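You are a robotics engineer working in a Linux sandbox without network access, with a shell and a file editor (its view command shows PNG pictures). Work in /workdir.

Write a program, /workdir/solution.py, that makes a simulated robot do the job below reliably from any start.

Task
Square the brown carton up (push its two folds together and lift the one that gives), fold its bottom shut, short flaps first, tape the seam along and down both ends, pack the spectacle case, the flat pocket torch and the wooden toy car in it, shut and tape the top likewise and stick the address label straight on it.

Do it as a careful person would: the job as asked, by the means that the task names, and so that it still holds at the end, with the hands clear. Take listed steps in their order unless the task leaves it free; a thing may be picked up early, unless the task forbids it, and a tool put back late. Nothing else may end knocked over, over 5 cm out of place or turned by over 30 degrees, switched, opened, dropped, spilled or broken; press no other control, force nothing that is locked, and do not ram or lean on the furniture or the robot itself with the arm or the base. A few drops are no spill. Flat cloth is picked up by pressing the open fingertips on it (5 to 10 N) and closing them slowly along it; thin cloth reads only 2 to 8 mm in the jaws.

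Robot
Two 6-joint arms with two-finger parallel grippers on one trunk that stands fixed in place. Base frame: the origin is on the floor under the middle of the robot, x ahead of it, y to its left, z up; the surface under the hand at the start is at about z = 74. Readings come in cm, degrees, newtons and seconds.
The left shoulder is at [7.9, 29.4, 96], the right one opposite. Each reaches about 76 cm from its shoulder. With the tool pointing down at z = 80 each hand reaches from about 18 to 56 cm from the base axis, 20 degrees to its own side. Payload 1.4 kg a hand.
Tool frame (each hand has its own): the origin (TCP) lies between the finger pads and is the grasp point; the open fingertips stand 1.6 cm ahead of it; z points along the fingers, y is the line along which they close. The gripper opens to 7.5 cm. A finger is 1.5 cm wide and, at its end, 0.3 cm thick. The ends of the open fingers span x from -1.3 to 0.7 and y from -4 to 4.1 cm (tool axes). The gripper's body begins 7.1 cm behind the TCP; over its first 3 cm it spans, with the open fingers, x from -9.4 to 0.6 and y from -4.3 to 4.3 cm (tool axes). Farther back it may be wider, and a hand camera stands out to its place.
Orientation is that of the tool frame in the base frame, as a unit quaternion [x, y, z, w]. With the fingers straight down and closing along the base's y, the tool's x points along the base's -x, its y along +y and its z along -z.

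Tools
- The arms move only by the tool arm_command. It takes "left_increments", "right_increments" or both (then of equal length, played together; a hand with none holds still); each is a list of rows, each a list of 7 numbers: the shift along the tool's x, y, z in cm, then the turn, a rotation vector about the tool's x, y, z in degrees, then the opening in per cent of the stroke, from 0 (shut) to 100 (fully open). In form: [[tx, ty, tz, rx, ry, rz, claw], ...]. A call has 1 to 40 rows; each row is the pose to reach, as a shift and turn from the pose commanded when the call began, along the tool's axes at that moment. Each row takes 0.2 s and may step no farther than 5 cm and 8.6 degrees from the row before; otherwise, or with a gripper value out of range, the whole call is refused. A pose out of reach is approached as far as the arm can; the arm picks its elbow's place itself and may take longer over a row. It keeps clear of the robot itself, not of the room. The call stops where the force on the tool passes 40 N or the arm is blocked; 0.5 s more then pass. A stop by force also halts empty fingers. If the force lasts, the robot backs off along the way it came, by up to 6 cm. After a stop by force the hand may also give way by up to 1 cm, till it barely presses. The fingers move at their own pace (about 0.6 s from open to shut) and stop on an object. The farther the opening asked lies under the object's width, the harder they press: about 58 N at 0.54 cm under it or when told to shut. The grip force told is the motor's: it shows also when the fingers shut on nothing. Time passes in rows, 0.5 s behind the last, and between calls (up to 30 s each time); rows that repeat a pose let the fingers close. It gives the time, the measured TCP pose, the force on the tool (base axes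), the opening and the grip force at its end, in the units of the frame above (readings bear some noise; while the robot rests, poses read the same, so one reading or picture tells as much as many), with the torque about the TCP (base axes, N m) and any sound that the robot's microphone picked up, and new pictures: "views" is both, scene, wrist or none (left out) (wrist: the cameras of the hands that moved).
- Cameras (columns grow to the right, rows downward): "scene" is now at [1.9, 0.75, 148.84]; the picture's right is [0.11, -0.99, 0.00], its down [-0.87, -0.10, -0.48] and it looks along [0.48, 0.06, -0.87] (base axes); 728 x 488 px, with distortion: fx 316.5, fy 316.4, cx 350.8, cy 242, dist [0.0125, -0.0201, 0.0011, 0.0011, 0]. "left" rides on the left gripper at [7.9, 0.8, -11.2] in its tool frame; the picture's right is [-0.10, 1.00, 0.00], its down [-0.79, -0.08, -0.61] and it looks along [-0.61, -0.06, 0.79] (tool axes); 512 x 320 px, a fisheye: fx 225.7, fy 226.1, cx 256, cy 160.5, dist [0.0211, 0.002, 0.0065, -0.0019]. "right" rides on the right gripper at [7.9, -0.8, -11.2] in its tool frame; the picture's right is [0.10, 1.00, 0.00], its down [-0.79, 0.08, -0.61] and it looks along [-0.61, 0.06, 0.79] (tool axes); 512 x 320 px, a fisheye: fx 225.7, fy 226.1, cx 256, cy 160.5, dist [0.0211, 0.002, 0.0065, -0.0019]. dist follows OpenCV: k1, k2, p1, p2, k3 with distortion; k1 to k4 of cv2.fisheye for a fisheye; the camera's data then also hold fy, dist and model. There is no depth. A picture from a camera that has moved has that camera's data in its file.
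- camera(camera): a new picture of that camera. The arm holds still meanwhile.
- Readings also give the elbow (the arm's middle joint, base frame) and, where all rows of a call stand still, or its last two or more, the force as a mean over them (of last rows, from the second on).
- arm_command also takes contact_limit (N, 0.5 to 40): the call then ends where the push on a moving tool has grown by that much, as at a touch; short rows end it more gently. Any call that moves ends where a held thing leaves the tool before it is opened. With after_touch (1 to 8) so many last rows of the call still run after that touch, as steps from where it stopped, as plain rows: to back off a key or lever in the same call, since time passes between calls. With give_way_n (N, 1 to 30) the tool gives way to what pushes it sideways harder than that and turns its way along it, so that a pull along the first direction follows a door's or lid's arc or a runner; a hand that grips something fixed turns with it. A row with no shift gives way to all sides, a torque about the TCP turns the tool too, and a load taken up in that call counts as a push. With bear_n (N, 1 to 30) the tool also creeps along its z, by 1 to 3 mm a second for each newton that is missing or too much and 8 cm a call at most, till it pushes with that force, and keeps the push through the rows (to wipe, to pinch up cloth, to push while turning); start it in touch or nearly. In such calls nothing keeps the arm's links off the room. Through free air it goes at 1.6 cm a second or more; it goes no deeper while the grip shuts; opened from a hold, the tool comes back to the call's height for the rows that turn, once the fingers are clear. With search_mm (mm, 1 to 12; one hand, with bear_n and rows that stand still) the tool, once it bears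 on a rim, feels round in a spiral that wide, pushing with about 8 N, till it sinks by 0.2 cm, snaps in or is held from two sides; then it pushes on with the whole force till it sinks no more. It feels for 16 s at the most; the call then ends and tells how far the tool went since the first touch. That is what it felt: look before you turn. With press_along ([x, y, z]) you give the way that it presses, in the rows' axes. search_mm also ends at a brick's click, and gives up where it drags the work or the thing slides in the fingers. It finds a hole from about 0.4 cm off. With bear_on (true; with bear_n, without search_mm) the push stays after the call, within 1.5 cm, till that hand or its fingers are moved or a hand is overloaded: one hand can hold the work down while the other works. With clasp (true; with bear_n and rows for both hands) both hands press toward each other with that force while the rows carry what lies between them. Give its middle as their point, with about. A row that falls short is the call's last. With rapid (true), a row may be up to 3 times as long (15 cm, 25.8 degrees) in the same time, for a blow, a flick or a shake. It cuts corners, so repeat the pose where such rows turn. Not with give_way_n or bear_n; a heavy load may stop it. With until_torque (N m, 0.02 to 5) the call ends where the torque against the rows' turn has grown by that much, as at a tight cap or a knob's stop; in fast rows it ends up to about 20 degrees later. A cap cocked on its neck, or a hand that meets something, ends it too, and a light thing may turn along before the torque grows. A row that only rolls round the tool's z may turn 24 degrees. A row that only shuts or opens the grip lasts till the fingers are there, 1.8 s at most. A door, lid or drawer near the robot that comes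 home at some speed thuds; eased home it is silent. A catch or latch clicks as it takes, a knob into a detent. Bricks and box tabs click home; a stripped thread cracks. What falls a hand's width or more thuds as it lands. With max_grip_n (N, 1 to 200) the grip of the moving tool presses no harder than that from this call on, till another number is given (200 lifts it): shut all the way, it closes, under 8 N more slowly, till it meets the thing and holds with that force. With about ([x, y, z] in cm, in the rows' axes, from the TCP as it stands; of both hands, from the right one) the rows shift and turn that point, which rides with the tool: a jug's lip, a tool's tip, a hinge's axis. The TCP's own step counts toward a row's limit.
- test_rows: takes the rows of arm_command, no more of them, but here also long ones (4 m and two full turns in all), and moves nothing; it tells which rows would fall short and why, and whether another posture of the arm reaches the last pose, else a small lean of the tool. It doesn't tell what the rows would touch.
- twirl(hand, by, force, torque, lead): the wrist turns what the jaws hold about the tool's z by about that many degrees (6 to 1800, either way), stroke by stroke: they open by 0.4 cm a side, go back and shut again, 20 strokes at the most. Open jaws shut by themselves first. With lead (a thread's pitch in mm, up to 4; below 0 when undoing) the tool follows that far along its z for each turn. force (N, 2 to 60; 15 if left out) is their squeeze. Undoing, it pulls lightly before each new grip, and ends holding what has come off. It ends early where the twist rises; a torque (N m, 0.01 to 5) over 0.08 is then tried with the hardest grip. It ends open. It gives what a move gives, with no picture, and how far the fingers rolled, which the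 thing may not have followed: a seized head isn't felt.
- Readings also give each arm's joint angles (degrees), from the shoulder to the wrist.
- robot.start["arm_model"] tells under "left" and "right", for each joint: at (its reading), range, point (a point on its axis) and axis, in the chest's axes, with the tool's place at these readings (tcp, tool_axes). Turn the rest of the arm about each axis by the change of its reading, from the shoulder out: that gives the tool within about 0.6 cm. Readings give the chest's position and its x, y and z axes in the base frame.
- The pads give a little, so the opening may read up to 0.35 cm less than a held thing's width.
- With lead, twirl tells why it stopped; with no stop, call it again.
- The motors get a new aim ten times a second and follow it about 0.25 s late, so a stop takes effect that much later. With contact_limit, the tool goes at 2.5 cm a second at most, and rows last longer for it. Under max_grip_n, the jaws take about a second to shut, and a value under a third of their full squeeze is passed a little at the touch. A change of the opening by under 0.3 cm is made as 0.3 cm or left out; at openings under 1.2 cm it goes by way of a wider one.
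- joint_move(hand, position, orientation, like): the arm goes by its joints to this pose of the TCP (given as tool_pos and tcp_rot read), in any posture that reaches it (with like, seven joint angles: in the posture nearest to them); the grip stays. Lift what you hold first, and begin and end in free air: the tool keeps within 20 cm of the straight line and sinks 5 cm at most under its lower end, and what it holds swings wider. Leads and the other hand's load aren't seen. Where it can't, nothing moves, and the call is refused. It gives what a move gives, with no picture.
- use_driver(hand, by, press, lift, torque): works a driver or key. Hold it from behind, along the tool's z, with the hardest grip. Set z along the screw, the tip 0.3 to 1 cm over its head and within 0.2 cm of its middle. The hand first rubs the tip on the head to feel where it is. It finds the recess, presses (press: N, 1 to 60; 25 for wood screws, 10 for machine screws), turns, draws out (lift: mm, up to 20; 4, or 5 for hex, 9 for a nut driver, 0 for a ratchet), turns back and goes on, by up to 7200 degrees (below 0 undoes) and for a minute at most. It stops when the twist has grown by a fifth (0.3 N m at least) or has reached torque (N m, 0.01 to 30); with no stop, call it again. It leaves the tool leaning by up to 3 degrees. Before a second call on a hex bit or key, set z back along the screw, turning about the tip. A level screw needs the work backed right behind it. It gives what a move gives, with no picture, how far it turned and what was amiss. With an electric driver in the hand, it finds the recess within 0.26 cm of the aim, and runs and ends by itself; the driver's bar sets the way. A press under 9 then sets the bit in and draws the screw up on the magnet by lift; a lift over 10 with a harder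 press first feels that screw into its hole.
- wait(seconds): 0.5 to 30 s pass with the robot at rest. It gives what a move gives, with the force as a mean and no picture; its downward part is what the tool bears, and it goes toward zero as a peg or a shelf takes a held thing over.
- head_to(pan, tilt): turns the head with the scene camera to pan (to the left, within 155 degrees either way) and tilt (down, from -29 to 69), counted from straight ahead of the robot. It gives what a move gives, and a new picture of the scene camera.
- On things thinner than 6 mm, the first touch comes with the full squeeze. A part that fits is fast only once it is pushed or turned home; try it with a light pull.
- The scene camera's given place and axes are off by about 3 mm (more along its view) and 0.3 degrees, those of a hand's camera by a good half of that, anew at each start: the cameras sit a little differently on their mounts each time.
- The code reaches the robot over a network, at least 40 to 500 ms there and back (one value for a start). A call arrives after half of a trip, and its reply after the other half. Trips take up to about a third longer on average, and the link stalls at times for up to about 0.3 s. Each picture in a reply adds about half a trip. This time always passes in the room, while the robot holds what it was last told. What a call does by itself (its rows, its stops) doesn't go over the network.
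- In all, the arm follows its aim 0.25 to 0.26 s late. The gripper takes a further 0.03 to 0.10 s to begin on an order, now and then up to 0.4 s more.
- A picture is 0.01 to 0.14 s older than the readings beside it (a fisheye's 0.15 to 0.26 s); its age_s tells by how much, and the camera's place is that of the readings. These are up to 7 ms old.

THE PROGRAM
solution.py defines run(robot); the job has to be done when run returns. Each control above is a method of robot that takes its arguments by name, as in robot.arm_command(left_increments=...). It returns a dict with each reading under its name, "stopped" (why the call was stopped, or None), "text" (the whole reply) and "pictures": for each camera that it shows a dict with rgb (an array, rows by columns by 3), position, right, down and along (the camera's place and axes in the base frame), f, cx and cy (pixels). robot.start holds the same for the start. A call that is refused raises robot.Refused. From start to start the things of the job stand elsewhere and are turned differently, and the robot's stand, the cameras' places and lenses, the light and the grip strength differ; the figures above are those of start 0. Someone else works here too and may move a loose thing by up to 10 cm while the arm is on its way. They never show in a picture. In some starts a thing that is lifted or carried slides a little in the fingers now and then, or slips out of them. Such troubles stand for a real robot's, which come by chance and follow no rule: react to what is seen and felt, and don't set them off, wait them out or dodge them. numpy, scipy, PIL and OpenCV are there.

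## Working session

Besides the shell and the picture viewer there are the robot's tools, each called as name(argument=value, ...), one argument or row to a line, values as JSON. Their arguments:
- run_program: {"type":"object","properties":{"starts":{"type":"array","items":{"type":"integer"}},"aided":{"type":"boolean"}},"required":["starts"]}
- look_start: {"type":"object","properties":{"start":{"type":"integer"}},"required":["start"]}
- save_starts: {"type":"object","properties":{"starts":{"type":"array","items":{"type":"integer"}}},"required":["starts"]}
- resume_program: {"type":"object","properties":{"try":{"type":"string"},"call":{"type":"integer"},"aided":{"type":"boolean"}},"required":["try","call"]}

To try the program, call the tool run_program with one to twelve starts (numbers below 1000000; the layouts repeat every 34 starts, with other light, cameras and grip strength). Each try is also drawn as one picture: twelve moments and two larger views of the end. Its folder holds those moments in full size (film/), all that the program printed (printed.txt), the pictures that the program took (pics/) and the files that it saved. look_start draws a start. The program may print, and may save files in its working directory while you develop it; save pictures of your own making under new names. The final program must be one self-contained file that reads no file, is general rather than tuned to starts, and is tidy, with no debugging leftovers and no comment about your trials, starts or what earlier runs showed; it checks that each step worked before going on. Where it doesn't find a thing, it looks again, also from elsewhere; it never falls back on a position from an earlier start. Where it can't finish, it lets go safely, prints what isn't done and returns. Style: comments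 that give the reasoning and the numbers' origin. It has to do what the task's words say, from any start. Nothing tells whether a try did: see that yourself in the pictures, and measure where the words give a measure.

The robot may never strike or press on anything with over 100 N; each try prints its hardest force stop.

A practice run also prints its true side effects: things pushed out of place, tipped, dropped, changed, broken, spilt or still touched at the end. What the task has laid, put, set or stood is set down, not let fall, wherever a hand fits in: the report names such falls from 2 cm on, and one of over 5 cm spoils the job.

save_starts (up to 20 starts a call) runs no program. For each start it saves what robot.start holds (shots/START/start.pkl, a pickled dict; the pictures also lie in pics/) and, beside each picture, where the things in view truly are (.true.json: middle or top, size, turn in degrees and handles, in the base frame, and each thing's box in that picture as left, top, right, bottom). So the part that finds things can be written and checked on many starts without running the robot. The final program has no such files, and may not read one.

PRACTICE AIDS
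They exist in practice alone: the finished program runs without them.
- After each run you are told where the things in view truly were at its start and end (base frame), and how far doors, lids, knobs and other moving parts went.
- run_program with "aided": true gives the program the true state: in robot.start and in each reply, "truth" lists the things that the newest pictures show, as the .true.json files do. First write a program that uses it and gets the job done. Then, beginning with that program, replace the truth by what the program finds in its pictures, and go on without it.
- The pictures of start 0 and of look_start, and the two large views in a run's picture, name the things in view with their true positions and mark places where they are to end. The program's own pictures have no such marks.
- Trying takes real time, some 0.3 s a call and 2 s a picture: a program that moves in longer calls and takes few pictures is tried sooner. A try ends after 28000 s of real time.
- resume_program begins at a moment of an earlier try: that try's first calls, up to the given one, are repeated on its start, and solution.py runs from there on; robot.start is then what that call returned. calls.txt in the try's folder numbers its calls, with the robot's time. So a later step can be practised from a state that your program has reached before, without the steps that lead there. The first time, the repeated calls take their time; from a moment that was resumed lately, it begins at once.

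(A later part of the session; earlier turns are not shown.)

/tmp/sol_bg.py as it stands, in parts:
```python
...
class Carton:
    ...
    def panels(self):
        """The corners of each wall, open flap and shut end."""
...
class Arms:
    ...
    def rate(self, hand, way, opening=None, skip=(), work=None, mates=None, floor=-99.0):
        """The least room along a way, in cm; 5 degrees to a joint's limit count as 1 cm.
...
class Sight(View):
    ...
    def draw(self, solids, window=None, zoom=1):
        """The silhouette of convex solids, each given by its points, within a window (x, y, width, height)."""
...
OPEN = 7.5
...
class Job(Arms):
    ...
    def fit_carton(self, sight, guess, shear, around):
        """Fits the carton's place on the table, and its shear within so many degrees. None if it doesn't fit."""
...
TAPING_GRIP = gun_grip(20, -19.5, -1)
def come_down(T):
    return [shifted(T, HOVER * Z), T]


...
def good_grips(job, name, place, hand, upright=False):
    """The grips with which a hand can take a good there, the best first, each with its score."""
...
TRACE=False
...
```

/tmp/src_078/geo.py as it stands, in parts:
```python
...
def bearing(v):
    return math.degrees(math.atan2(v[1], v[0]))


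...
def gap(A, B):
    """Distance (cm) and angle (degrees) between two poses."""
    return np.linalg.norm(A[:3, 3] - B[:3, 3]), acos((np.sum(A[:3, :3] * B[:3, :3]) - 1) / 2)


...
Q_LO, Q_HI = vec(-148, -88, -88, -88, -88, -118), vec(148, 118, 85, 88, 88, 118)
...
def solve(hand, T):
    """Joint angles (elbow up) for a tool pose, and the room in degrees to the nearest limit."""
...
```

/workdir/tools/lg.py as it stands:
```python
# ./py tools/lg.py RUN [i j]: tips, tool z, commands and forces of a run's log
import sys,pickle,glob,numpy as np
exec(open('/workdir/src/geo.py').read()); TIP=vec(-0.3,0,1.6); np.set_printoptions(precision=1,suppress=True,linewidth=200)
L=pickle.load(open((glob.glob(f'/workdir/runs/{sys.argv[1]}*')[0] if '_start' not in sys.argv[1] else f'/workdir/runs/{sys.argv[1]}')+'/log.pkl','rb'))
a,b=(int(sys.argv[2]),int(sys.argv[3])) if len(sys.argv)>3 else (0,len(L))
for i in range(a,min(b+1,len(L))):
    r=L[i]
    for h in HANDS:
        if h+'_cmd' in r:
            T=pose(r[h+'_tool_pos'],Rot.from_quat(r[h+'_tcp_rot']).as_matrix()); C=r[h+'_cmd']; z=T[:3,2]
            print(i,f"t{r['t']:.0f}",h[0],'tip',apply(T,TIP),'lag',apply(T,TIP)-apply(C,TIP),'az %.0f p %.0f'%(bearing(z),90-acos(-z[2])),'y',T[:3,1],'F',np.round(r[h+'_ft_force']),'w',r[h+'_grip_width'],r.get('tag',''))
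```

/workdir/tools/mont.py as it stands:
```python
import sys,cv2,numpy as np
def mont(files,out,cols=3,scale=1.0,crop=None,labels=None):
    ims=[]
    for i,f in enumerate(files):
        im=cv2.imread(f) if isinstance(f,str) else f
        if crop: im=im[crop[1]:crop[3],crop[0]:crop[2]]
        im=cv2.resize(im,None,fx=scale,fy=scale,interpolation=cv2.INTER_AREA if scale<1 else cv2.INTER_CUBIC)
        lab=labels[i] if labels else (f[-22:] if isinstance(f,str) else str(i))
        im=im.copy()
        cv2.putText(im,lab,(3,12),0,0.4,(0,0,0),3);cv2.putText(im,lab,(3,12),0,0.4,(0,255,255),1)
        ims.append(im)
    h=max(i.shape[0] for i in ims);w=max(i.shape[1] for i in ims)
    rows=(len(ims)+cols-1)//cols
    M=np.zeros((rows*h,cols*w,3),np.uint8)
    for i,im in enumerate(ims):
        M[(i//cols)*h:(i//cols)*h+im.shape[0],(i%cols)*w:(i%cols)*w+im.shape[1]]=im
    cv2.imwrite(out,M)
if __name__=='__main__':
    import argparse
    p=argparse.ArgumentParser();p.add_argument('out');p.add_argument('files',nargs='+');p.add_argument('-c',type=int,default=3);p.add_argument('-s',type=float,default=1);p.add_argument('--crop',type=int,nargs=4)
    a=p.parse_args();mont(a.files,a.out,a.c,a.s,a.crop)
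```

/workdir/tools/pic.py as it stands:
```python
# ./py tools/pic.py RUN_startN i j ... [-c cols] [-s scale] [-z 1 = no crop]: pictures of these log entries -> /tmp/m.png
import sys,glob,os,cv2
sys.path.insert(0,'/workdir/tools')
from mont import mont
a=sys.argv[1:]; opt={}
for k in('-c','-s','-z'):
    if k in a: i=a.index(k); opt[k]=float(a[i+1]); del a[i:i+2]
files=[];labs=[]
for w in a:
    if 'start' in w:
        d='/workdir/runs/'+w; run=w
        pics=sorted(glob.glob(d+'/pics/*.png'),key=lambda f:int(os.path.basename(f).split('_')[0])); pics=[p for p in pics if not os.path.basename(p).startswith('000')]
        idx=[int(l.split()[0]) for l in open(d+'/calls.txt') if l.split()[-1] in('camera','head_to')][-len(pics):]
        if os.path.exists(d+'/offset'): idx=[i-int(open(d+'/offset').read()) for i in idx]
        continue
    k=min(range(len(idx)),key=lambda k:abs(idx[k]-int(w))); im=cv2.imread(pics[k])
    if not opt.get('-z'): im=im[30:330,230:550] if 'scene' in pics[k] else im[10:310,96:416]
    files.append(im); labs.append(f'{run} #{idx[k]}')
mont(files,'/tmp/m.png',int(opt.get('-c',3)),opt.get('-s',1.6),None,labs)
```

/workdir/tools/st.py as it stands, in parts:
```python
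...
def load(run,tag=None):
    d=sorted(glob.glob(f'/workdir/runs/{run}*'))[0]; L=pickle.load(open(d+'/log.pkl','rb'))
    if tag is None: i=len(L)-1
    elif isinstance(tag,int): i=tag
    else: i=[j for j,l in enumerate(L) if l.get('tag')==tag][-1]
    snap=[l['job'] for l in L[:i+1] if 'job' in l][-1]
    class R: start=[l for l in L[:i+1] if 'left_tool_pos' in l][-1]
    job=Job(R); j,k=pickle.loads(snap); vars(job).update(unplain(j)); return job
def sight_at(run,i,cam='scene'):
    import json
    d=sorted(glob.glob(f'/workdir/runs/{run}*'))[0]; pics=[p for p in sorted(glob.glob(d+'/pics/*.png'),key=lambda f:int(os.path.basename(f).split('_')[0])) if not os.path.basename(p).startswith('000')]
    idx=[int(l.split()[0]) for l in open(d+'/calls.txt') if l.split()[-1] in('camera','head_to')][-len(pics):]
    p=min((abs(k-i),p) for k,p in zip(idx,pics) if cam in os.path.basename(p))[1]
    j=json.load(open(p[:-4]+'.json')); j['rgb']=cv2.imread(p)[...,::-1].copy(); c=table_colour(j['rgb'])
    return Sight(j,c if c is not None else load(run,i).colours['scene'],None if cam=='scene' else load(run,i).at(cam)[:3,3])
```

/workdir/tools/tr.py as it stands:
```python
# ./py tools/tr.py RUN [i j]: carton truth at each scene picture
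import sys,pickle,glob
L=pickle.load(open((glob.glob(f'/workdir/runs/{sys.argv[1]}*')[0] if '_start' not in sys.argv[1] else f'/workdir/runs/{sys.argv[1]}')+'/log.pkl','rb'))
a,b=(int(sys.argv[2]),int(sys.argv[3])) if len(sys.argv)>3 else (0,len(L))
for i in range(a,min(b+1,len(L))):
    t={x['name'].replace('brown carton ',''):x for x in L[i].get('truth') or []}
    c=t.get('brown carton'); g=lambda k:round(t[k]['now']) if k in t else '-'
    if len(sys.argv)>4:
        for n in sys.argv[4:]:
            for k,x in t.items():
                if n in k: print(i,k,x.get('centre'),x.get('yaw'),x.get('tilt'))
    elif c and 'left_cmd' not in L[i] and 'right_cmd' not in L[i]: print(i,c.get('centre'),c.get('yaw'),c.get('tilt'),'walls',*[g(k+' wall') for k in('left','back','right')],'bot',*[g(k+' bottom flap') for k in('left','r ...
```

```bash
cd /workdir; ./py tools/lg.py 079_start0 313 356 | cut -c1-150; ./py tools/tr.py 079_start0 313 356 spect | uniq -f1 | head -20; cat > /tmp/a.py <<'E'
exec(open('/workdir/tools/st.py').read())
for i in (312,327,348,351,353):
    job=load('079_start0',i); T=job.places.get('spectacle case')
    if T is not None: print(i,T[:2,3],round(bearing(T[:3,0])),[round(p.score,1) for p in good_grips(job,'spectacle case',T,'right',True)],[solve('right',T@p.way)[0].round() for p in good_grips(job,'spectacle case',T,'right',True)][:1])
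print(Q_LO,Q_HI)
job=load('079_start11',214); T=job.places['tape gun']; print([solve('right',X) for X in come_down(T@TAPING_GRIP)], job.rate('right',come_down(T@TAPING_GRIP),OPEN,['tape gun']))
job=load('079_start11',217); T2=job.places['tape gun']; print(gap(T@TAPING_GRIP,T2@TAPING_GRIP),[solve('right',X) for X in come_down(T2@TAPING_GRIP)])
E
./py /tmp/a.py; ./py tools/lg.py 079_start11 214 220; sed -n '/^def solve/,/^def /p' src/geo.py
```

```text
313 t647 l tip [33.5 25.4 80.2] lag [-0.1  0.1  0.2] az -44 p 60 y [ 0.7  0.7 -0. ] F [ 0. -1.  1.] w 7.44 
315 t648 l tip [33.2 24.9 80. ] lag [-0.1  0.   0.1] az -42 p 60 y [0.7 0.7 0. ] F [ 2.  0. -1.] w 7.44 
316 t650 l tip [33.  24.7 75.7] lag [-0.2 -0.2  0.2] az -41 p 60 y [0.7 0.7 0. ] F [-1.  0.  1.] w 7.44 
317 t652 l tip [33.1 24.8 75.7] lag [-0.2 -0.1  0.2] az -41 p 60 y [0.7 0.8 0. ] F [-0. -0.  0.] w 5.24 
318 t653 l tip [33.  24.7 80. ] lag [-0.2 -0.2  0. ] az -41 p 60 y [ 0.7  0.8 -0. ] F [-0.  1. -3.] w 5.24 
319 t655 l tip [37.8  9.1 80.1] lag [-0.3  0.1  0. ] az 0 p 61 y [0. 1. 0.] F [ 0.  0. -1.] w 5.24 
321 t656 l tip [37.8  9.1 80.1] lag [-0.3  0.1  0. ] az 0 p 61 y [0. 1. 0.] F [0. 0. 1.] w 5.24 
322 t658 l tip [37.9  9.1 76.9] lag [-0.2  0.1  0.1] az 0 p 61 y [0. 1. 0.] F [ 1.  0. -1.] w 5.24 
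323 t659 l tip [38.   9.  75.5] lag [-0.2  0.   0.2] az -0 p 60 y [0. 1. 0.] F [-3.  2.  7.] w 5.24 
324 t660 l tip [38.1  8.9 75.4] lag [-0.2  0.   0.1] az 0 p 60 y [-0.  1. -0.] F [-0.  1.  0.] w 7.5 
325 t662 l tip [38.1  8.9 80.8] lag [-0.2  0.  -0.1] az -0 p 60 y [ 0.  1. -0.] F [-1.  1. -0.] w 7.5 
326 t666 l tip [  9.4  54.4 102.3] lag [ 0.   0.1 -0.1] az 83 p 80 y [-1.   0.1  0. ] F [ 1.  0. -1.] w 7.5 
328 t673 r tip [37.3  9.3 79.8] lag [-0.2  0.   0.1] az -0 p 84 y [0.1 1.  0. ] F [-3. -4. -1.] w 7.47 
330 t680 r tip [  9.5 -54.3 102.4] lag [0. 0. 0.] az -82 p 80 y [ 1.   0.1 -0. ] F [-0. -2.  0.] w 7.47 
331 t685 l tip [36.7 11.8 79.9] lag [-0.1  0.   0.3] az -117 p 90 y [ 0.  1. -0.] F [1. 0. 0.] w 7.5 
333 t687 l tip [45.7  7.5 80.2] lag [ 0.  -0.1  0.1] az 2 p 60 y [-0.  1.  0.] F [ 1. -0.  1.] w 7.5 
335 t688 l tip [44.5  7.  79.8] lag [-0.   0.1 -0.1] az 0 p 60 y [-0.  1. -0.] F [ 2. -1. -0.] w 7.5 
336 t688 l tip [44.6  6.8 80. ] lag [ 0.1 -0.  -0.1] az -0 p 60 y [-0.  1. -0.] F [-0. -0. -1.] w 7.5 
337 t690 l tip [44.5  6.9 75.8] lag [ 0.  -0.   0.1] az -0 p 60 y [0. 1. 0.] F [ 0. -0.  1.] w 7.5 
338 t692 l tip [44.5  7.  75.7] lag [0.  0.1 0. ] az -0 p 60 y [0. 1. 0.] F [1. 0. 0.] w 5.27 
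339 t693 l tip [44.3  6.9 80. ] lag [-0.1 -0.  -0.2] az -0 p 60 y [0. 1. 0.] F [ 1.  0. -2.] w 5.27 
340 t696 l tip [43.3  5.2 79.9] lag [-0.2  0.1 -0.2] az -60 p 61 y [ 0.9  0.5 -0. ] F [-1.  2. -1.] w 5.27 
342 t697 l tip [43.3  5.2 79.9] lag [-0.2  0.1 -0.2] az -60 p 61 y [ 0.9  0.5 -0. ] F [-1. -0. -0.] w 5.27 
343 t698 l tip [43.5  5.2 76.8] lag [-0.1  0.2  0. ] az -60 p 61 y [ 0.9  0.5 -0. ] F [ 0. -1. -0.] w 5.27 
344 t699 l tip [43.9  4.7 75.9] lag [ 0.3 -0.2  0.5] az -60 p 59 y [0.9 0.5 0. ] F [-0.  0.  9.] w 5.24 
345 t700 l tip [43.7  4.8 75.6] lag [ 0.1 -0.1  0.1] az -60 p 59 y [0.9 0.5 0. ] F [-1. -0. -0.] w 7.44 
346 t702 l tip [43.5  5.1 80.9] lag [-0.1  0.1 -0. ] az -60 p 60 y [0.9 0.5 0. ] F [-1.  0. -1.] w 7.44 
347 t707 l tip [  9.4  54.5 102.4] lag [-0.   0.1  0.1] az 82 p 80 y [-1.   0.1  0. ] F [ 0.  1. -1.] w 7.44 
349 t714 r tip [44.4  5.  79.7] lag [0.1 0.2 0.1] az 47 p 89 y [0.9 0.4 0. ] F [-4. -3.  0.] w 7.47 
351 t715 r tip [44.6  6.9 79.8] lag [0.3 0.4 0.3] az 48 p 89 y [0.9 0.5 0. ] F [-3. -3.  0.] w 7.47 
352 t716 r tip [43.9  6.4 79.1] lag [-0.1  0.1 -0.1] az -144 p 89 y [ 0.9  0.5 -0. ] F [ 3.  2. -0.] w 7.47 
353 t717 r tip [46.1  8.2 80.3] lag [1.7 1.6 0.6] az 40 p 85 y [0.9 0.5 0.1] F [-3. -3. -1.] w 7.47 
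354 t718 r tip [42.9  5.5 75. ] lag [0.3 0.3 0.3] az -142 p 85 y [ 0.9  0.5 -0.1] F [4. 3. 7.] w 7.47 
355 t719 r tip [46.4  8.1 77. ] lag [2.6 1.7 2.3] az 39 p 86 y [0.9 0.5 0.1] F [-3. -9. 16.] w 7.44 
356 t721 r tip [46.8  9.3 77.8] lag [ 37.4  63.7 -24.5] az 42 p 82 y [0.8 0.6 0.1] F [-8. -7. -1.] w 7.47 
313 spectacle case [32.8, 26.2, 75.7] -44.0 0
317 spectacle case [32.4, 25.8, 75.7] -45.0 0
318 spectacle case [32.3, 25.8, 80.0] -45.0 0
319 spectacle case [36.7, 9.5, 80.2] -4.0 2
322 spectacle case [36.8, 9.5, 77.0] -4.0 2
323 spectacle case [37.0, 9.4, 75.7] -3.0 1
324 spectacle case [37.0, 9.4, 75.7] -3.0 0
328 spectacle case [42.1, 8.2, 75.7] -3.0 0
329 spectacle case [43.6, 7.9, 75.7] -3.0 0
330 spectacle case [44.4, 7.7, 75.7] -3.0 0
338 spectacle case [44.4, 7.2, 75.7] -4.0 0
339 spectacle case [44.2, 7.2, 79.8] -4.0 0
340 spectacle case [43.4, 5.5, 79.6] -63.0 4
343 spectacle case [43.5, 5.5, 76.5] -63.0 3
344 spectacle case [44.1, 5.0, 75.7] -64.0 0
354 spectacle case [44.0, 4.9, 75.7] -65.0 0
356 spectacle case [44.7, 5.4, 75.7] -62.0 0
312 [32.9 26.1] 136 [] []
327 [37.   9.3] 177 [np.float64(1.1), np.float64(-1.0), np.float64(-2.2), np.float64(-3.8)] [array([ 49.,  68., -43.,  61.,  -5.,  52.])]
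348 [44.2  5.1] 116 [np.float64(1.7), np.float64(1.0), np.float64(-0.1), np.float64(-3.0)] [array([ 38.,  66., -39.,  63.,   0., 102.])]
351 [44.2  7. ] 118 [np.float64(0.3), np.float64(-1.2)] [array([ 39.,  72., -51.,  69.,   0., 101.])]
353 [44.2  7. ] 118 [np.float64(0.3), np.float64(-1.2)] [array([ 39.,  72., -51.,  69.,   0., 101.])]
[-148.  -88.  -88.  -88.  -88. -118.] [148. 118.  85.  88.  88. 118.]
[(array([-46.2,  56. , -23.3,  52.3,  19.4, 104.7]), np.float64(13.337950786967227)), (array([-46.2,  60.5, -21.2,  45.7,  19.4, 104.7]), np.float64(13.337950786967227))] 2.6675901573934455
(np.float64(16.38202729098694), 140.94893756968577) [(array([ -6.4,  79.7, -70.2,  85.7, -19.3, -74.6]), np.float64(-1.1425499866926714)), (array([ -6.4,  80.2, -61.1,  76. , -19.3, -74.6]), np.float64(0.7592764023267051))]
215 t464 r tip [ 48.3 -59.9  79.8] lag [ 0.1 -0.   0.3] az 29 p 70 y [ 0.5 -0.9  0. ] F [ 1. -1.  1.] w 7.49 
217 t472 r tip [ 58.8 -45.7  78.6] lag [ 4.3 -0.4 -0.9] az -82 p 70 y [-0.9  0.4 -0.2] F [-18.   2.  -3.] w 7.49 
218 t472 r tip [ 57.9 -45.7  78.9] lag [ 3.3 -0.4 -0.6] az -87 p 70 y [-0.9  0.4 -0.1] F [-2. -0. -4.] w 7.49 
219 t473 r tip [ 56.3 -45.6  79.7] lag [ 1.7 -0.3  0.2] az -96 p 71 y [-0.9  0.4 -0.1] F [ 1. -0. -2.] w 7.49 
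def solve(hand, T):
    """Joint angles (elbow up) for a tool pose, and the room in degrees to the nearest limit."""
    R = T[:3, :3] @ TOOL_AXES.T
    w = T[:3, 3] - R @ TOOL - BASE[hand]
    yaw = bearing(w)
    M = rot(Z, -yaw) @ R
    pitch, swing, roll = bearing((M[0, 0], -M[2, 0])), 90 - acos(M[1, 0]), bearing((M[1, 1], -M[1, 2]))
    r = math.hypot(w[0], w[1]) - 2 - WRIST[0] * cos(pitch)
    h = w[2] + WRIST[0] * sin(pitch)
    a, b, d = UPPER[2], math.hypot(*FORE), math.hypot(r, h)
    shoulder = bearing((h, r)) - acos((d * d + a * a - b * b) / (2 * a * d))
    elbow = acos((d * d - a * a - b * b) / (2 * a * b)) - bearing((FORE[2], FORE[0]))
    q = vec(yaw, shoulder, elbow, wrap(pitch - shoulder - elbow), swing, roll)
    # A nearly straight elbow counts as a limit too: 1 cm of reach is worth 5 degrees.
    return q, min((q - Q_LO).min(), (Q_HI - q).min(), 5 * (a + b - 0.3 - d))


# ---------------------------------------------------------------- cameras
class View:
    """One picture with its camera model."""

    def __init__(self, pic):
        self.rgb = np.ascontiguousarray(pic["rgb"])
        self.T = pose(pic["position"], np.column_stack([pic["right"], pic["down"], pic["along"]]))
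        u, _, vt = np.linalg.svd(self.T[:3, :3])
        self.T[:3, :3] = u @ vt
        self.K = np.array([[pic["f"], 0, pic["cx"]], [0, pic.get("fy", pic["f"]), pic["cy"]], [0, 0, 1.0]])
        self.dist = np.array(pic.get("dist", np.zeros(5)), float)
        self.fisheye = pic.get("model") == "fisheye"

    def project(self, pts):
        c = apply(inv(self.T), pts)
        x, y, z = c[..., 0], c[..., 1], c[..., 2]
        k = self.dist
        if self.fisheye:
            r = np.hypot(x, y) + 1e-9
            t = np.arctan2(r, z)
            s = t * (1 + k[0] * t**2 + k[1] * t**4 + k[2] * t**6 + k[3] * t**8) / r
            u, v = x * s, y * s
        else:
            z = np.maximum(z, 1e-3)
            x, y = np.clip(x / z, -1.6, 1.6), np.clip(y / z, -1.6, 1.6)
            r2 = x * x + y * y
            s = 1 + k[0] * r2 + k[1] * r2**2 + k[4] * r2**3
            u = x * s + 2 * k[2] * x * y + k[3] * (r2 + 2 * x * x)
            v = y * s + k[2] * (r2 + 2 * y * y) + 2 * k[3] * x * y
        return np.stack([u * self.K[0, 0] + self.K[0, 2], v * self.K[1, 1] + self.K[1, 2]], -1)

    def rays(self, px):
        px = np.asarray(px, float).reshape(-1, 1, 2)
        if self.fisheye:
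            n = (px[:, 0] - self.K[:2, 2]) / np.diag(self.K)[:2]
            s = np.linalg.norm(n, axis=1) + 1e-9
            t, k = s.copy(), self.dist
            for _ in range(6):
                t = s / (1 + k[0] * t**2 + k[1] * t**4 + k[2] * t**6 + k[3] * t**8)
            d = np.column_stack([n * (np.sin(t) / s)[:, None], np.cos(t)])
        else:
            n = cv2.undistortPoints(px, self.K, self.dist)[:, 0]
            d = np.column_stack([n, np.ones(len(n))])
            d /= np.linalg.norm(d, axis=1)[:, None]
        return d @ self.T[:3, :3].T

    def on_plane(self, px, point, normal=Z):
        d, o = self.rays(px), self.T[:3, 3]
        return o + d * (np.dot(point - o, normal) / (d @ normal))[:, None]

    def warp(self, origin, du, dv, size, image=None):
        """Square-on picture of a plane: pixel (i, j) shows origin + i * du + j * dv."""
        i, j = np.meshgrid(np.arange(size[0]), np.arange(size[1]))
        px = self.project(origin + i[..., None] * du + j[..., None] * dv).astype(np.float32)
        return cv2.remap(self.rgb if image is None else image, px[..., 0], px[..., 1], cv2.INTER_LINEAR)


def jacobian(hand, q):
```

```bash
cd /workdir; grep -h "left the tool" runs/0[67]*_start*/printed.txt -l | while read f; do echo $f; grep -B1 -m3 "left the tool" $f | cut -c1-170; done 2>/dev/null | head -50; ./py tools/tr.py 079_start11 205 219 "tape gun" | uniq -f1; grep -h FAILED runs/07[4-9]*/printed.txt | cut -c1-200 | sort | uniq -c | sort -rn | head -40
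```

```text
runs/065_start3/printed.txt
  plan 2.0 reach the wooden toy car (1, 0, 0, 0) r reach@0=3.6
#6 t492 r [31.9  6.7 81.3] e [0.1 0.1 0.1] 0 F [ 0. -0.  1.] w 0.0 stopped in row 3 (right hand): the held thing left the tool; the commanded pose is now the stopped in r
runs/069_start1/printed.txt
   seen [49.5 -9.  75.1] -85 -5 moved [-1.2  6.1] err [-0.2  0.4  1.4] 2 true shear [2.0] tilt 0
#56 t112 l [46.  10.9 79.7] e [-0.1 -0.  -2. ] 0 F [-0.  0. -0.] w 2.88 stopped in row 2 (left hand): the held thing left the tool; the commanded pose is now the  stopped
FAILED Stopped('a move was stopped: stopped in row 2 (left hand): the held thing left the tool; the commanded pose is now the measured one') ['square_up:1473', 'make_room
runs/069_start8/printed.txt
   seen [ 52.4 -15.2  74.9] -89 -4 moved [0.4 6.9] err [-0.3  0.2  1.1] 1 true shear [2.0] tilt 0
#48 t115 l [35.7  4.1 81.1] e [0. 0. 0.] 0 F [ 0. -0. -0.] w 2.67 stopped in row 3 (left hand): the held thing left the tool; the commanded pose is now the  stopped in ro
FAILED Stopped('a move was stopped: stopped in row 3 (left hand): the held thing left the tool; the commanded pose is now the measured one') ['square_up:1473', 'make_room
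runs/070_start0/printed.txt
== slide_carton #240 t390 cpu29
#275 t447 l [32.2 25.7 81. ] e [ 0.1 -0.1 -0.5] 1 F [ 0.  0. -1.] w 3.66 stopped in row 3 (left hand): the held thing left the tool; the commanded pose is now the  stoppe
runs/070_start7/printed.txt
== moved flat pocket torch #15 t40 cpu3
#21 t51 r [ 49.8 -61.4  81.6] e [-0.  -0.2 -0.3] 1 F [0. 1. 0.] w 0.0 stopped in row 4 (right hand): the held thing left the tool; the commanded pose is now the stopped i
runs/071_start8/printed.txt
  plan 0.0 move the flat pocket torch () right [40.  6.]
#10 t25 r [41.7  5.8 81.4] e [ 1.7 -0.2  0.1] 1 F [-0. -0.  0.] w 0.0 stopped in row 6 (right hand): the held thing left the tool; the commanded pose is now the stopped i
runs/072_start1/printed.txt
== hold_short_flaps #160 t347 cpu18
#161 t349 l [ 48.1 -11.3  97.5] e [1.5 1.  0.6] 9 F [ 1.  0. -0.] w 0.0 stopped in row 7 (left hand): the held thing left the tool; the commanded pose is now the  the rig
FAILED Stopped('a move was stopped: stopped in row 7 (left hand): the held thing left the tool; the commanded pose is now the measured one') ['shut_end:1932']
runs/072_start9/printed.txt
== hold_short_flaps #118 t286 cpu25
#122 t301 l [ 39.  -16.5  93.9] e [-0.2 -0.3  0.6] 2 F [ 0. -0.  1.] w 0.0 stopped in row 15 (left hand): the held thing left the tool; the commanded pose is now the stop
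FAILED Stopped('a move was stopped: stopped in row 15 (left hand): the held thing left the tool; the commanded pose is now the measured one') ['shut_end:1936', 'finish_lo
runs/075_start0/printed.txt
   seen [ 37.7 -27.9  87. ] -56 90 moved [-0.  0.] err [ 0.3  0.1 -0. ] 1 true shear [89.7] tilt 90
#238 t516 l [ 33.5 -20.8  92.5] e [ 3.  -3.4  4.6] 14 F [ 0. -1.  2.] w 3.56 stopped in row 6 (left hand): the held thing left the tool; the commanded pose is now the  st
FAILED Stopped('a move was stopped: stopped in row 6 (left hand): the held thing left the tool; the commanded pose is now the measured one') ['tape_seam:2091', 'press_lon
runs/075_start1/printed.txt
   seen [ 41.8 -23.8  87. ] -59 90 moved [ 0.1 -0. ] err [ 0.3  0.5 -0. ] 0 true shear [89.6] tilt 90
#316 t639 l [ 39.6 -16.7  94.5] e [ 4.7 -3.5  6.4] 19 F [ 1. -1.  1.] w 3.56 stopped in row 4 (left hand): the held thing left the tool; the commanded pose is now the  st
FAILED Stopped('a move was stopped: stopped in row 4 (left hand): the held thing left the tool; the commanded pose is now the measured one') ['tape_seam:2091', 'press_lon
runs/075_start17/printed.txt
== survey #3 t8 cpu1
#9 t27 l [30.8  5.2 81.1] e [-0.1 -0.1 -0.1] 0 F [-0. -1. -0.] w 0.96 stopped in row 3 (left hand): the held thing left the tool; the commanded pose is now the  stopped i
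--
   seen [ 47.6 -24.9  87. ] -50 90 moved [-0.6 -1. ] err [-0.2  0.7 -0. ] -1 true shear [89.6] tilt 90
#302 t673 l [ 45.2 -16.1  96.4] e [ 0.6 -0.2 -4.2] 2 F [ 1. -1.  0.] w 3.55 stopped in row 8 (left hand): the held thing left the tool; the commanded pose is now the  sto
FAILED Stopped('a move was stopped: stopped in row 8 (left hand): the held thing left the tool; the commanded pose is now the measured one') ['tape_seam:2091', 'press_lon
runs/075_start20/printed.txt
   seen [ 43.1 -25.2  87. ] -51 90 moved [-2.4 -2.2] err [ 0.5 -0.  -0. ] 0 true shear [89.4] tilt 91
#299 t627 l [ 41.6 -15.1  98.2] e [-0.   0.1 -2.4] 1 F [ 1. -0. -1.] w 3.5 stopped in row 9 (left hand): the held thing left the tool; the commanded pose is now the  stop
FAILED Stopped('a move was stopped: stopped in row 9 (left hand): the held thing left the tool; the commanded pose is now the measured one') ['tape_seam:2091', 'press_lon
runs/076_start3/printed.txt
== pack_good spectacle case #290 t674 cpu34
#297 t689 l [54.2  9.2 79.3] e [ 0.   0.  -2.1] 0 F [-2.  0. -0.] w 2.9 stopped in row 2 (left hand): the held thing left the tool; the commanded pose is now the  stopped
212 blue tape gun [51.7, -55.0, 76.9] 27.0 0
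      2 FAILED Stopped('there is nothing to press on') ['stick_label:2618', 'press:583']
      2 FAILED Stopped('a move was stopped: stopped in row 2 (right hand): the force on the tool passed its limit at 40 N (the readings are from after the stop); the commanded pose is now the measured one') [
      2 FAILED Failed('the tape does not cover the seam') ['tape_seam:2215']
      2 FAILED Failed('the tape does not cover the seam') ['tape_seam:2075']
      2 FAILED Failed('found no way to take a long flap') ['shut_end:2061', 'pinch_long_flap:1913']
      2 FAILED Failed('found no way to hold the carton for the tape') ['tape_seam:2146', 'draw_tape:2070', 'pin_plan:2057']
      1 FAILED ValueError('max() iterable argument is empty') ['square_up:1567', 'leave_folds:1463']
      1 FAILED Stopped('a move was stopped: stopped in row 9 (left hand): the held thing left the tool; the commanded pose is now the measured one') ['tape_seam:2091', 'press_long_flaps:1940']
      1 FAILED Stopped('a move was stopped: stopped in row 8 (left hand): the held thing left the tool; the commanded pose is now the measured one') ['tape_seam:2091', 'press_long_flaps:1940']
      1 FAILED Stopped('a move was stopped: stopped in row 7 (left hand): the force on the tool passed its limit at 41 N (the readings are from after the stop); the commanded pose is now the measured one') ['
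      1 FAILED Stopped('a move was stopped: stopped in row 6 (left hand): the held thing left the tool; the commanded pose is now the measured one') ['tape_seam:2091', 'press_long_flaps:1934']
      1 FAILED Stopped('a move was stopped: stopped in row 6 (left hand): the force on the tool passed its limit at 40 N (the readings are from after the stop); the commanded pose is now the measured one') ['
      1 FAILED Stopped('a move was stopped: stopped in row 5 (left hand): the force on the tool passed its limit at 50 N (the readings are from after the stop); the commanded pose is now the measured one') ['
      1 FAILED Stopped('a move was stopped: stopped in row 4 (right hand): the held thing left the tool; the commanded pose is now the measured one') ['tape_seam:2209', 'draw_tape:2132', 'travel:650']
      1 FAILED Stopped('a move was stopped: stopped in row 4 (left hand): the held thing left the tool; the commanded pose is now the measured one') ['tape_seam:2091', 'press_long_flaps:1934']
      1 FAILED Stopped('a move was stopped: stopped in row 4 (left hand): the force on the tool passed its limit at 44 N (the readings are from after the stop); the commanded pose is now the measured one') ['
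      1 FAILED Stopped('a move was stopped: stopped in row 33 (left hand): the arm was blocked (forearm on something outside); the commanded pose is now the measured one') ['stick_label:2596', 'lay_label:2556
      1 FAILED Stopped('a move was stopped: stopped in row 3 (right hand): the force on the tool passed its limit at 46 N (the readings are from after the stop); the commanded pose is now the measured one') [
      1 FAILED Stopped('a move was stopped: stopped in row 20 (left hand): the force on the tool passed its limit at 48 N (the readings are from after the stop); the commanded pose is now the measured one') [
      1 FAILED Stopped('a move was stopped: stopped in row 12 (right hand): the force on the tool passed its limit at 52 N (the readings are from after the stop); the commanded pose is now the measured one') 
      1 FAILED Stopped('a move was stopped: stopped in row 11 (right hand): the force on the tool passed its limit at 46 N (the readings are from after the stop); the commanded pose is now the measured one') 
      1 FAILED Stopped('a move was stopped: stopped in row 10 (right hand): the force on the tool passed its limit at 59 N (the readings are from after the stop); the commanded pose is now the measured one') 
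      1 FAILED Stopped('a move was stopped: stopped in row 10 (right hand): the force on the tool passed its limit at 40 N (the readings are from after the stop); the commanded pose is now the measured one') 
      1 FAILED Missed('the label does not show on the carton') ['stick_label:2596', 'lay_label:2583']
      1 FAILED Missed('cannot get hold of a flap') ['turn_over:2357', 'stand_up:1746', 'grasp_flap:1680']
      1 FAILED Failed('the tape does not cover the seam') ['tape_seam:2316']
      1 FAILED Failed('the tape does not cover the seam') ['tape_seam:2268']
      1 FAILED Failed('the right arm does not get through') ['tape_seam:2311', 'tape_once:2290', 'take_gun:1327', 'take:1197', 'travel:668']
      1 FAILED Failed('the long flaps do not go down') ['tape_seam:2091', 'press_long_flaps:1944']
      1 FAILED Failed('the left arm does not get through') ['shut_end:2083', 'slide_to:1825', 'travel:665']
      1 FAILED Failed('the left arm does not get through') ['pack:2281', 'pack_good:2246', 'move_good:1259', 'take_good:1214', 'take:1146', 'travel:650']
      1 FAILED Failed('the carton did not swing over') ['turn_over:2353']
      1 FAILED Failed('lost sight of the carton') ['tape_seam:2263', 'tape_once:2245', 'press_long_flaps:2058', 'see_again:1643']
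      1 FAILED Failed('lost sight of the carton') ['tape_seam:2263', 'tape_once:2245', 'press_long_flaps:2045', 'arrive:1667', 'still_there:1649', 'see_again:1643']
      1 FAILED Failed('lost sight of the carton') ['tape_seam:2212', 'see_again:1630']
      1 FAILED Failed('lost sight of the carton') ['stick_label:2549', 'see_again:1643']
      1 FAILED Failed('lost sight of the carton') ['shut_end:2115', 'bend_short_flap:1925', 'grasp_flap:1684', 'arrive:1679', 'still_there:1661', 'see_again:1655']
      1 FAILED Failed('lost sight of the carton') ['shut_end:2082', 'finish_long_flap:1991', 'see_again:1643']
      1 FAILED Failed('found no way to take a long flap') ['shut_end:2085', 'pinch_long_flap:1933']
      1 FAILED Failed('found no way to stand the carton up') ['stand_up:1704']
```

```bash
cd /workdir; grep -v '^ *$' runs/079_start13/printed.txt | cut -c1-200 | tail -12;  grep -v '^ *$' runs/079_start8/printed.txt | cut -c1-200 | tail -12; cat src/model.py | sed -n '/^class Carton/,$p'
```

```text
   seen [ 45.7 -22.6  79.4] -57 90 moved [-0.  -0.1] err [-0.2  0.3  0.2] 2 true shear [89.9] tilt 90
== pack_good wooden toy car #303 t684 cpu28
== moved spectacle case #319 t714 cpu28
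   seen [ 45.9 -22.6  79.4] -58 90 moved [ 0.2 -0. ] err [0.  0.2 0.2] 1 true shear [89.9] tilt 90
#334 t740 r [ 43.9 -25.3  77.7] e [0.4 0.  0.1] 1 F [-1. -1.  0.] w 5.14  the right forearm leant on something, up to 4 N
== pack_good spectacle case #339 t747 cpu29
== moved flat pocket torch #355 t777 cpu30
   seen [ 45.8 -22.7  79.4] -60 90 moved [-0.1 -0.2] err [0.1 0.1 0.2] 0 true shear [89.9] tilt 90
== pack_good flat pocket torch #373 t810 cpu31
== slide_to #373 t810 cpu31
   carton not seen
FAILED Failed('lost sight of the carton') ['shut_end:2115', 'bend_short_flap:1925', 'grasp_flap:1684', 'arrive:1679', 'still_there:1661', 'see_again:1655']
== bend_short_flap #115 t278 cpu10
   seen [ 45.8 -23.9  87. ] -52 87 moved [0.3 0.1] err [ 0.   0.6 -0. ] 0 true shear [88.3] tilt 90
   seen [ 45.8 -23.9  87. ] -51 87 moved [ 0. -0.] err [ 0.1  0.5 -0. ] 1 true shear [88.3] tilt 90
== iron_short_flap #121 t302 cpu11
   seen [ 44.4 -22.2  87. ] -51 90 moved [-1.3  1.7] err [ 0.5  0.  -0. ] 1 true shear [87.8] tilt 90
   seen [ 44.4 -22.2  87. ] -51 90 moved [-0.1  0.1] err [ 0.4  0.1 -0. ] 1 true shear [87.8] tilt 90
   seen [ 44.3 -22.   87. ] -51 90 moved [-0.   0.2] err [ 0.3  0.2 -0.2] 0 true shear [88.6] tilt 90
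   seen [ 46.5 -22.   87. ] -55 90 moved [-0.5  0.6] err [ 0.1  0.4 -0.2] 1 true shear [90.4] tilt 90
== spread_near_flap #136 t336 cpu13
   seen [ 47.3 -21.2  87. ] -57 90 moved [0.8 0.8] err [-0.   0.6 -0. ] 0 true shear [90.5] tilt 90
  plan -2.6 hold the short flaps (8, 20, 3) r work10/ball36@3=-2.0
FAILED Failed('found no way to hold the short flaps') ['shut_end:2124', 'hold_short_flaps:2014']
class Carton:
    """The carton: x runs along the seam and z toward the end that is worked on.

    Its sides are counted round z from +x on, so that 0 and 2 are the short ones. The flaps' angles
    are 0 when open and 90 when shut; None stands for an end that is taped or of no interest.
    """

    def __init__(self, T, shear=90, upper=(0, 0, 0, 0), lower=(0, 0, 0, 0)):
        self.T, self.shear, self.upper, self.lower = T, shear, upper, lower
        self.middle, self.seam, self.axis = T[:3, 3], T[:3, 0], T[:3, 2]
        self.across = rot(self.axis, shear) @ self.seam

    def but(self, **changes):
        return Carton(**{**dict(T=self.T, shear=self.shear, upper=self.upper, lower=self.lower), **changes})

    def side(self, k):
        """Middle of a wall's inner face, the way along it, the way out of it, and its length."""
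        sign = 1 if k < 2 else -1
        if k % 2:
            p, along, length = self.across * WIDTH / 2, -self.seam, LENGTH
        else:
            p, along, length = self.seam * LENGTH / 2, self.across, WIDTH
        return self.middle + sign * p, sign * along, sign * cross(along, self.axis), length

    def flap(self, k, angle, end=1):
        """Middle of a flap's crease, the way from there to its edge, and the way out of its outer face."""
        p, _, out, _ = self.side(k)
        up = end * self.axis
        crease = p + up * (HEIGHT / 2 - (0 if k % 2 else 0.4))
        return crease, up * cos(angle) - out * sin(angle), out * cos(angle) + up * sin(angle)

    def hinge(self, k, angle=None):
        """The frame of an upper flap: x runs along its crease, z from there toward its edge."""
        crease, edge, face = self.flap(k, self.upper[k] if angle is None else angle)
        return pose(crease + CARD / 2 * face, frame(edge, x=self.side(k)[1]))

    def folded(self, k, angle):
        return self.but(upper=(*self.upper[:k], angle, *self.upper[k + 1:]))

    def on_flap(self, k, angle, reach, along=0.0, above=0.0):
        """A point on or above the outer face of an upper flap."""
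        crease, edge, face = self.flap(k, angle)
        return crease + reach * edge + along * self.side(k)[1] + (CARD + above) * face

    def blocks(self, held=None):
        """The walls and the open flaps, without an upper flap that is held."""
        found = []
        for k in range(4):
            p, along, out, length = self.side(k)
            found.append(Block(pose(p + out * CARD / 2, frame(out, x=along)), (length, HEIGHT, CARD)))
            for end, angles in ((1, self.upper), (-1, self.lower)):
                if angles is not None and (end, k) != (1, held):
                    crease, edge, face = self.flap(k, angles[k], end)
                    middle = crease + edge * FLAP / 2 + face * CARD / 2
                    found.append(Block(pose(middle, frame(face, x=along)), (length, FLAP, CARD)))
        return found

    def panels(self):
        """The corners of each wall, open flap and shut end."""
        found = []
        for k in range(4):
            p, along, out, length = self.side(k)
            ends = np.outer((-1, 1), along * length / 2)
            found.append(np.vstack([p + out * CARD + ends + e * self.axis * HEIGHT / 2 for e in (1, -1)]))
            for end, angles in ((1, self.upper), (-1, self.lower)):
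                if angles is not None:
                    crease, edge, face = self.flap(k, angles[k], end)
                    found.append(np.vstack([crease + face * CARD + ends * 0.97 + r * edge for r in (0, FLAP)]))
        walls = np.vstack(found[::len(found) // 4])
        for end, angles in ((1, self.upper), (-1, self.lower)):
            if angles is None:
                found.append(walls[end * (walls - self.middle) @ self.axis > 0] + end * CARD * self.axis)
        return found

    def moved(self, shift=0 * Z, yaw=0.0):
        return self.but(T=shifted(turned(self.T, Z, yaw, self.middle), shift))

    def resting(self, above=0.0):
        """The same carton with its lowest point on the table, or so far above it."""
        return self.moved((TABLE + above - np.vstack(self.panels())[:, 2].min()) * Z)

    def hull(self):
        """Solid blocks round the body and round the flaps of each end, for moves through free air."""
        found = [Block(self.T, (LENGTH + 2 * CARD + WIDTH * abs(cos(self.shear)), WIDTH + 2 * CARD, HEIGHT))]
        for end, angles in ((1, self.upper), (-1, self.lower)):
            if angles is not None:
                height = FLAP * max(0.05, max(cos(a) for a in angles))
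                wider = 2 * FLAP * max(0, sin(-min(angles)))
                size = (2 * found[0].half[0] + wider, 2 * found[0].half[1] + wider, height)
                found.append(Block(self.T @ pose([0, 0, end * (HEIGHT + height) / 2]), size))
        return found
```

```bash
cd /workdir; cat > /tmp/a.py <<'E'
exec(open('/workdir/tools/st.py').read()); TRACE=2
job=load('079_start13',374); L=pickle.load(open('/workdir/runs/079_start13/log.pkl','rb'))
for i in (375,376,377):
    s=sight_at('079_start13',i); K=job.fit_carton(s,job.carton,0,1.5); print(i,K and K.middle)
s=sight_at('079_start13',375); im=s.rgb[...,::-1].copy(); d=s.draw(job.carton.panels()); cs,_=cv2.findContours(d,cv2.RETR_LIST,cv2.CHAIN_APPROX_NONE); cv2.drawContours(im,cs,-1,(0,0,255),1)
pal=np.array([(0,120,0),(60,120,190),(0,160,255),(0,0,200),(255,0,0),(0,255,120),(200,200,200),(120,0,120)],np.uint8)
a=np.hstack([im[30:330,200:560],pal[s.kinds][30:330,200:560]]); cv2.imwrite('/tmp/m.png',cv2.resize(a,None,fx=2,fy=2))
job=load('079_start11',215); s=sight_at('079_start11',216,'right'); cv2.imwrite('/tmp/m2.png',s.rgb[...,::-1]); print(job.places['tape gun'][:2,3], load('079_start11',217).places['tape gun'][:2,3])
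E
./py /tmp/a.py; ./py tools/tr.py 079_start13 372 378;  ./py tools/tr.py 079_start11 0 219 "gun" | uniq -f1 | tail -5; ./py tools/pic.py 079_start11 213 216 -z 1 -s 1; cp /tmp/m.png /tmp/m3.png; ./py /tmp/a.py >/dev/null
```

```text
      fit 0.81 0.09 0.001
375 None
      fit 0.82 0.08 0.002
376 None
      fit 0.82 0.09 0.001
377 None
[ 66.5 -53. ] [ 44.7 -62.1]
373 [52.7, -19.0, 79.2] -61.0 90 walls 90 90 90 bot 90 - 90 90 top -1 -1 -1 0 slide_to
375 [52.7, -19.0, 79.2] -61.0 90 walls 90 90 90 bot - 90 90 90 top -1 -1 -1 0 
376 [52.7, -19.0, 79.2] -61.0 90 walls 90 90 90 bot - 90 90 90 top -1 -1 -1 0 
377 [52.7, -19.0, 79.2] -61.0 90 walls 90 90 90 bot - 90 90 90 top -1 -1 -1 0 
378 [52.7, -19.0, 79.2] -61.0 90 walls 90 90 90 bot - 90 90 90 top -1 -1 -1 0 
97 blue tape gun [60.3, -60.4, 80.3] -14.0 4
98 blue tape gun [50.9, -55.1, 80.7] 28.0 4
99 blue tape gun [50.9, -55.1, 78.0] 28.0 4
100 blue tape gun [51.6, -55.0, 77.3] 28.0 4
101 blue tape gun [51.7, -55.0, 76.9] 27.0 0
```

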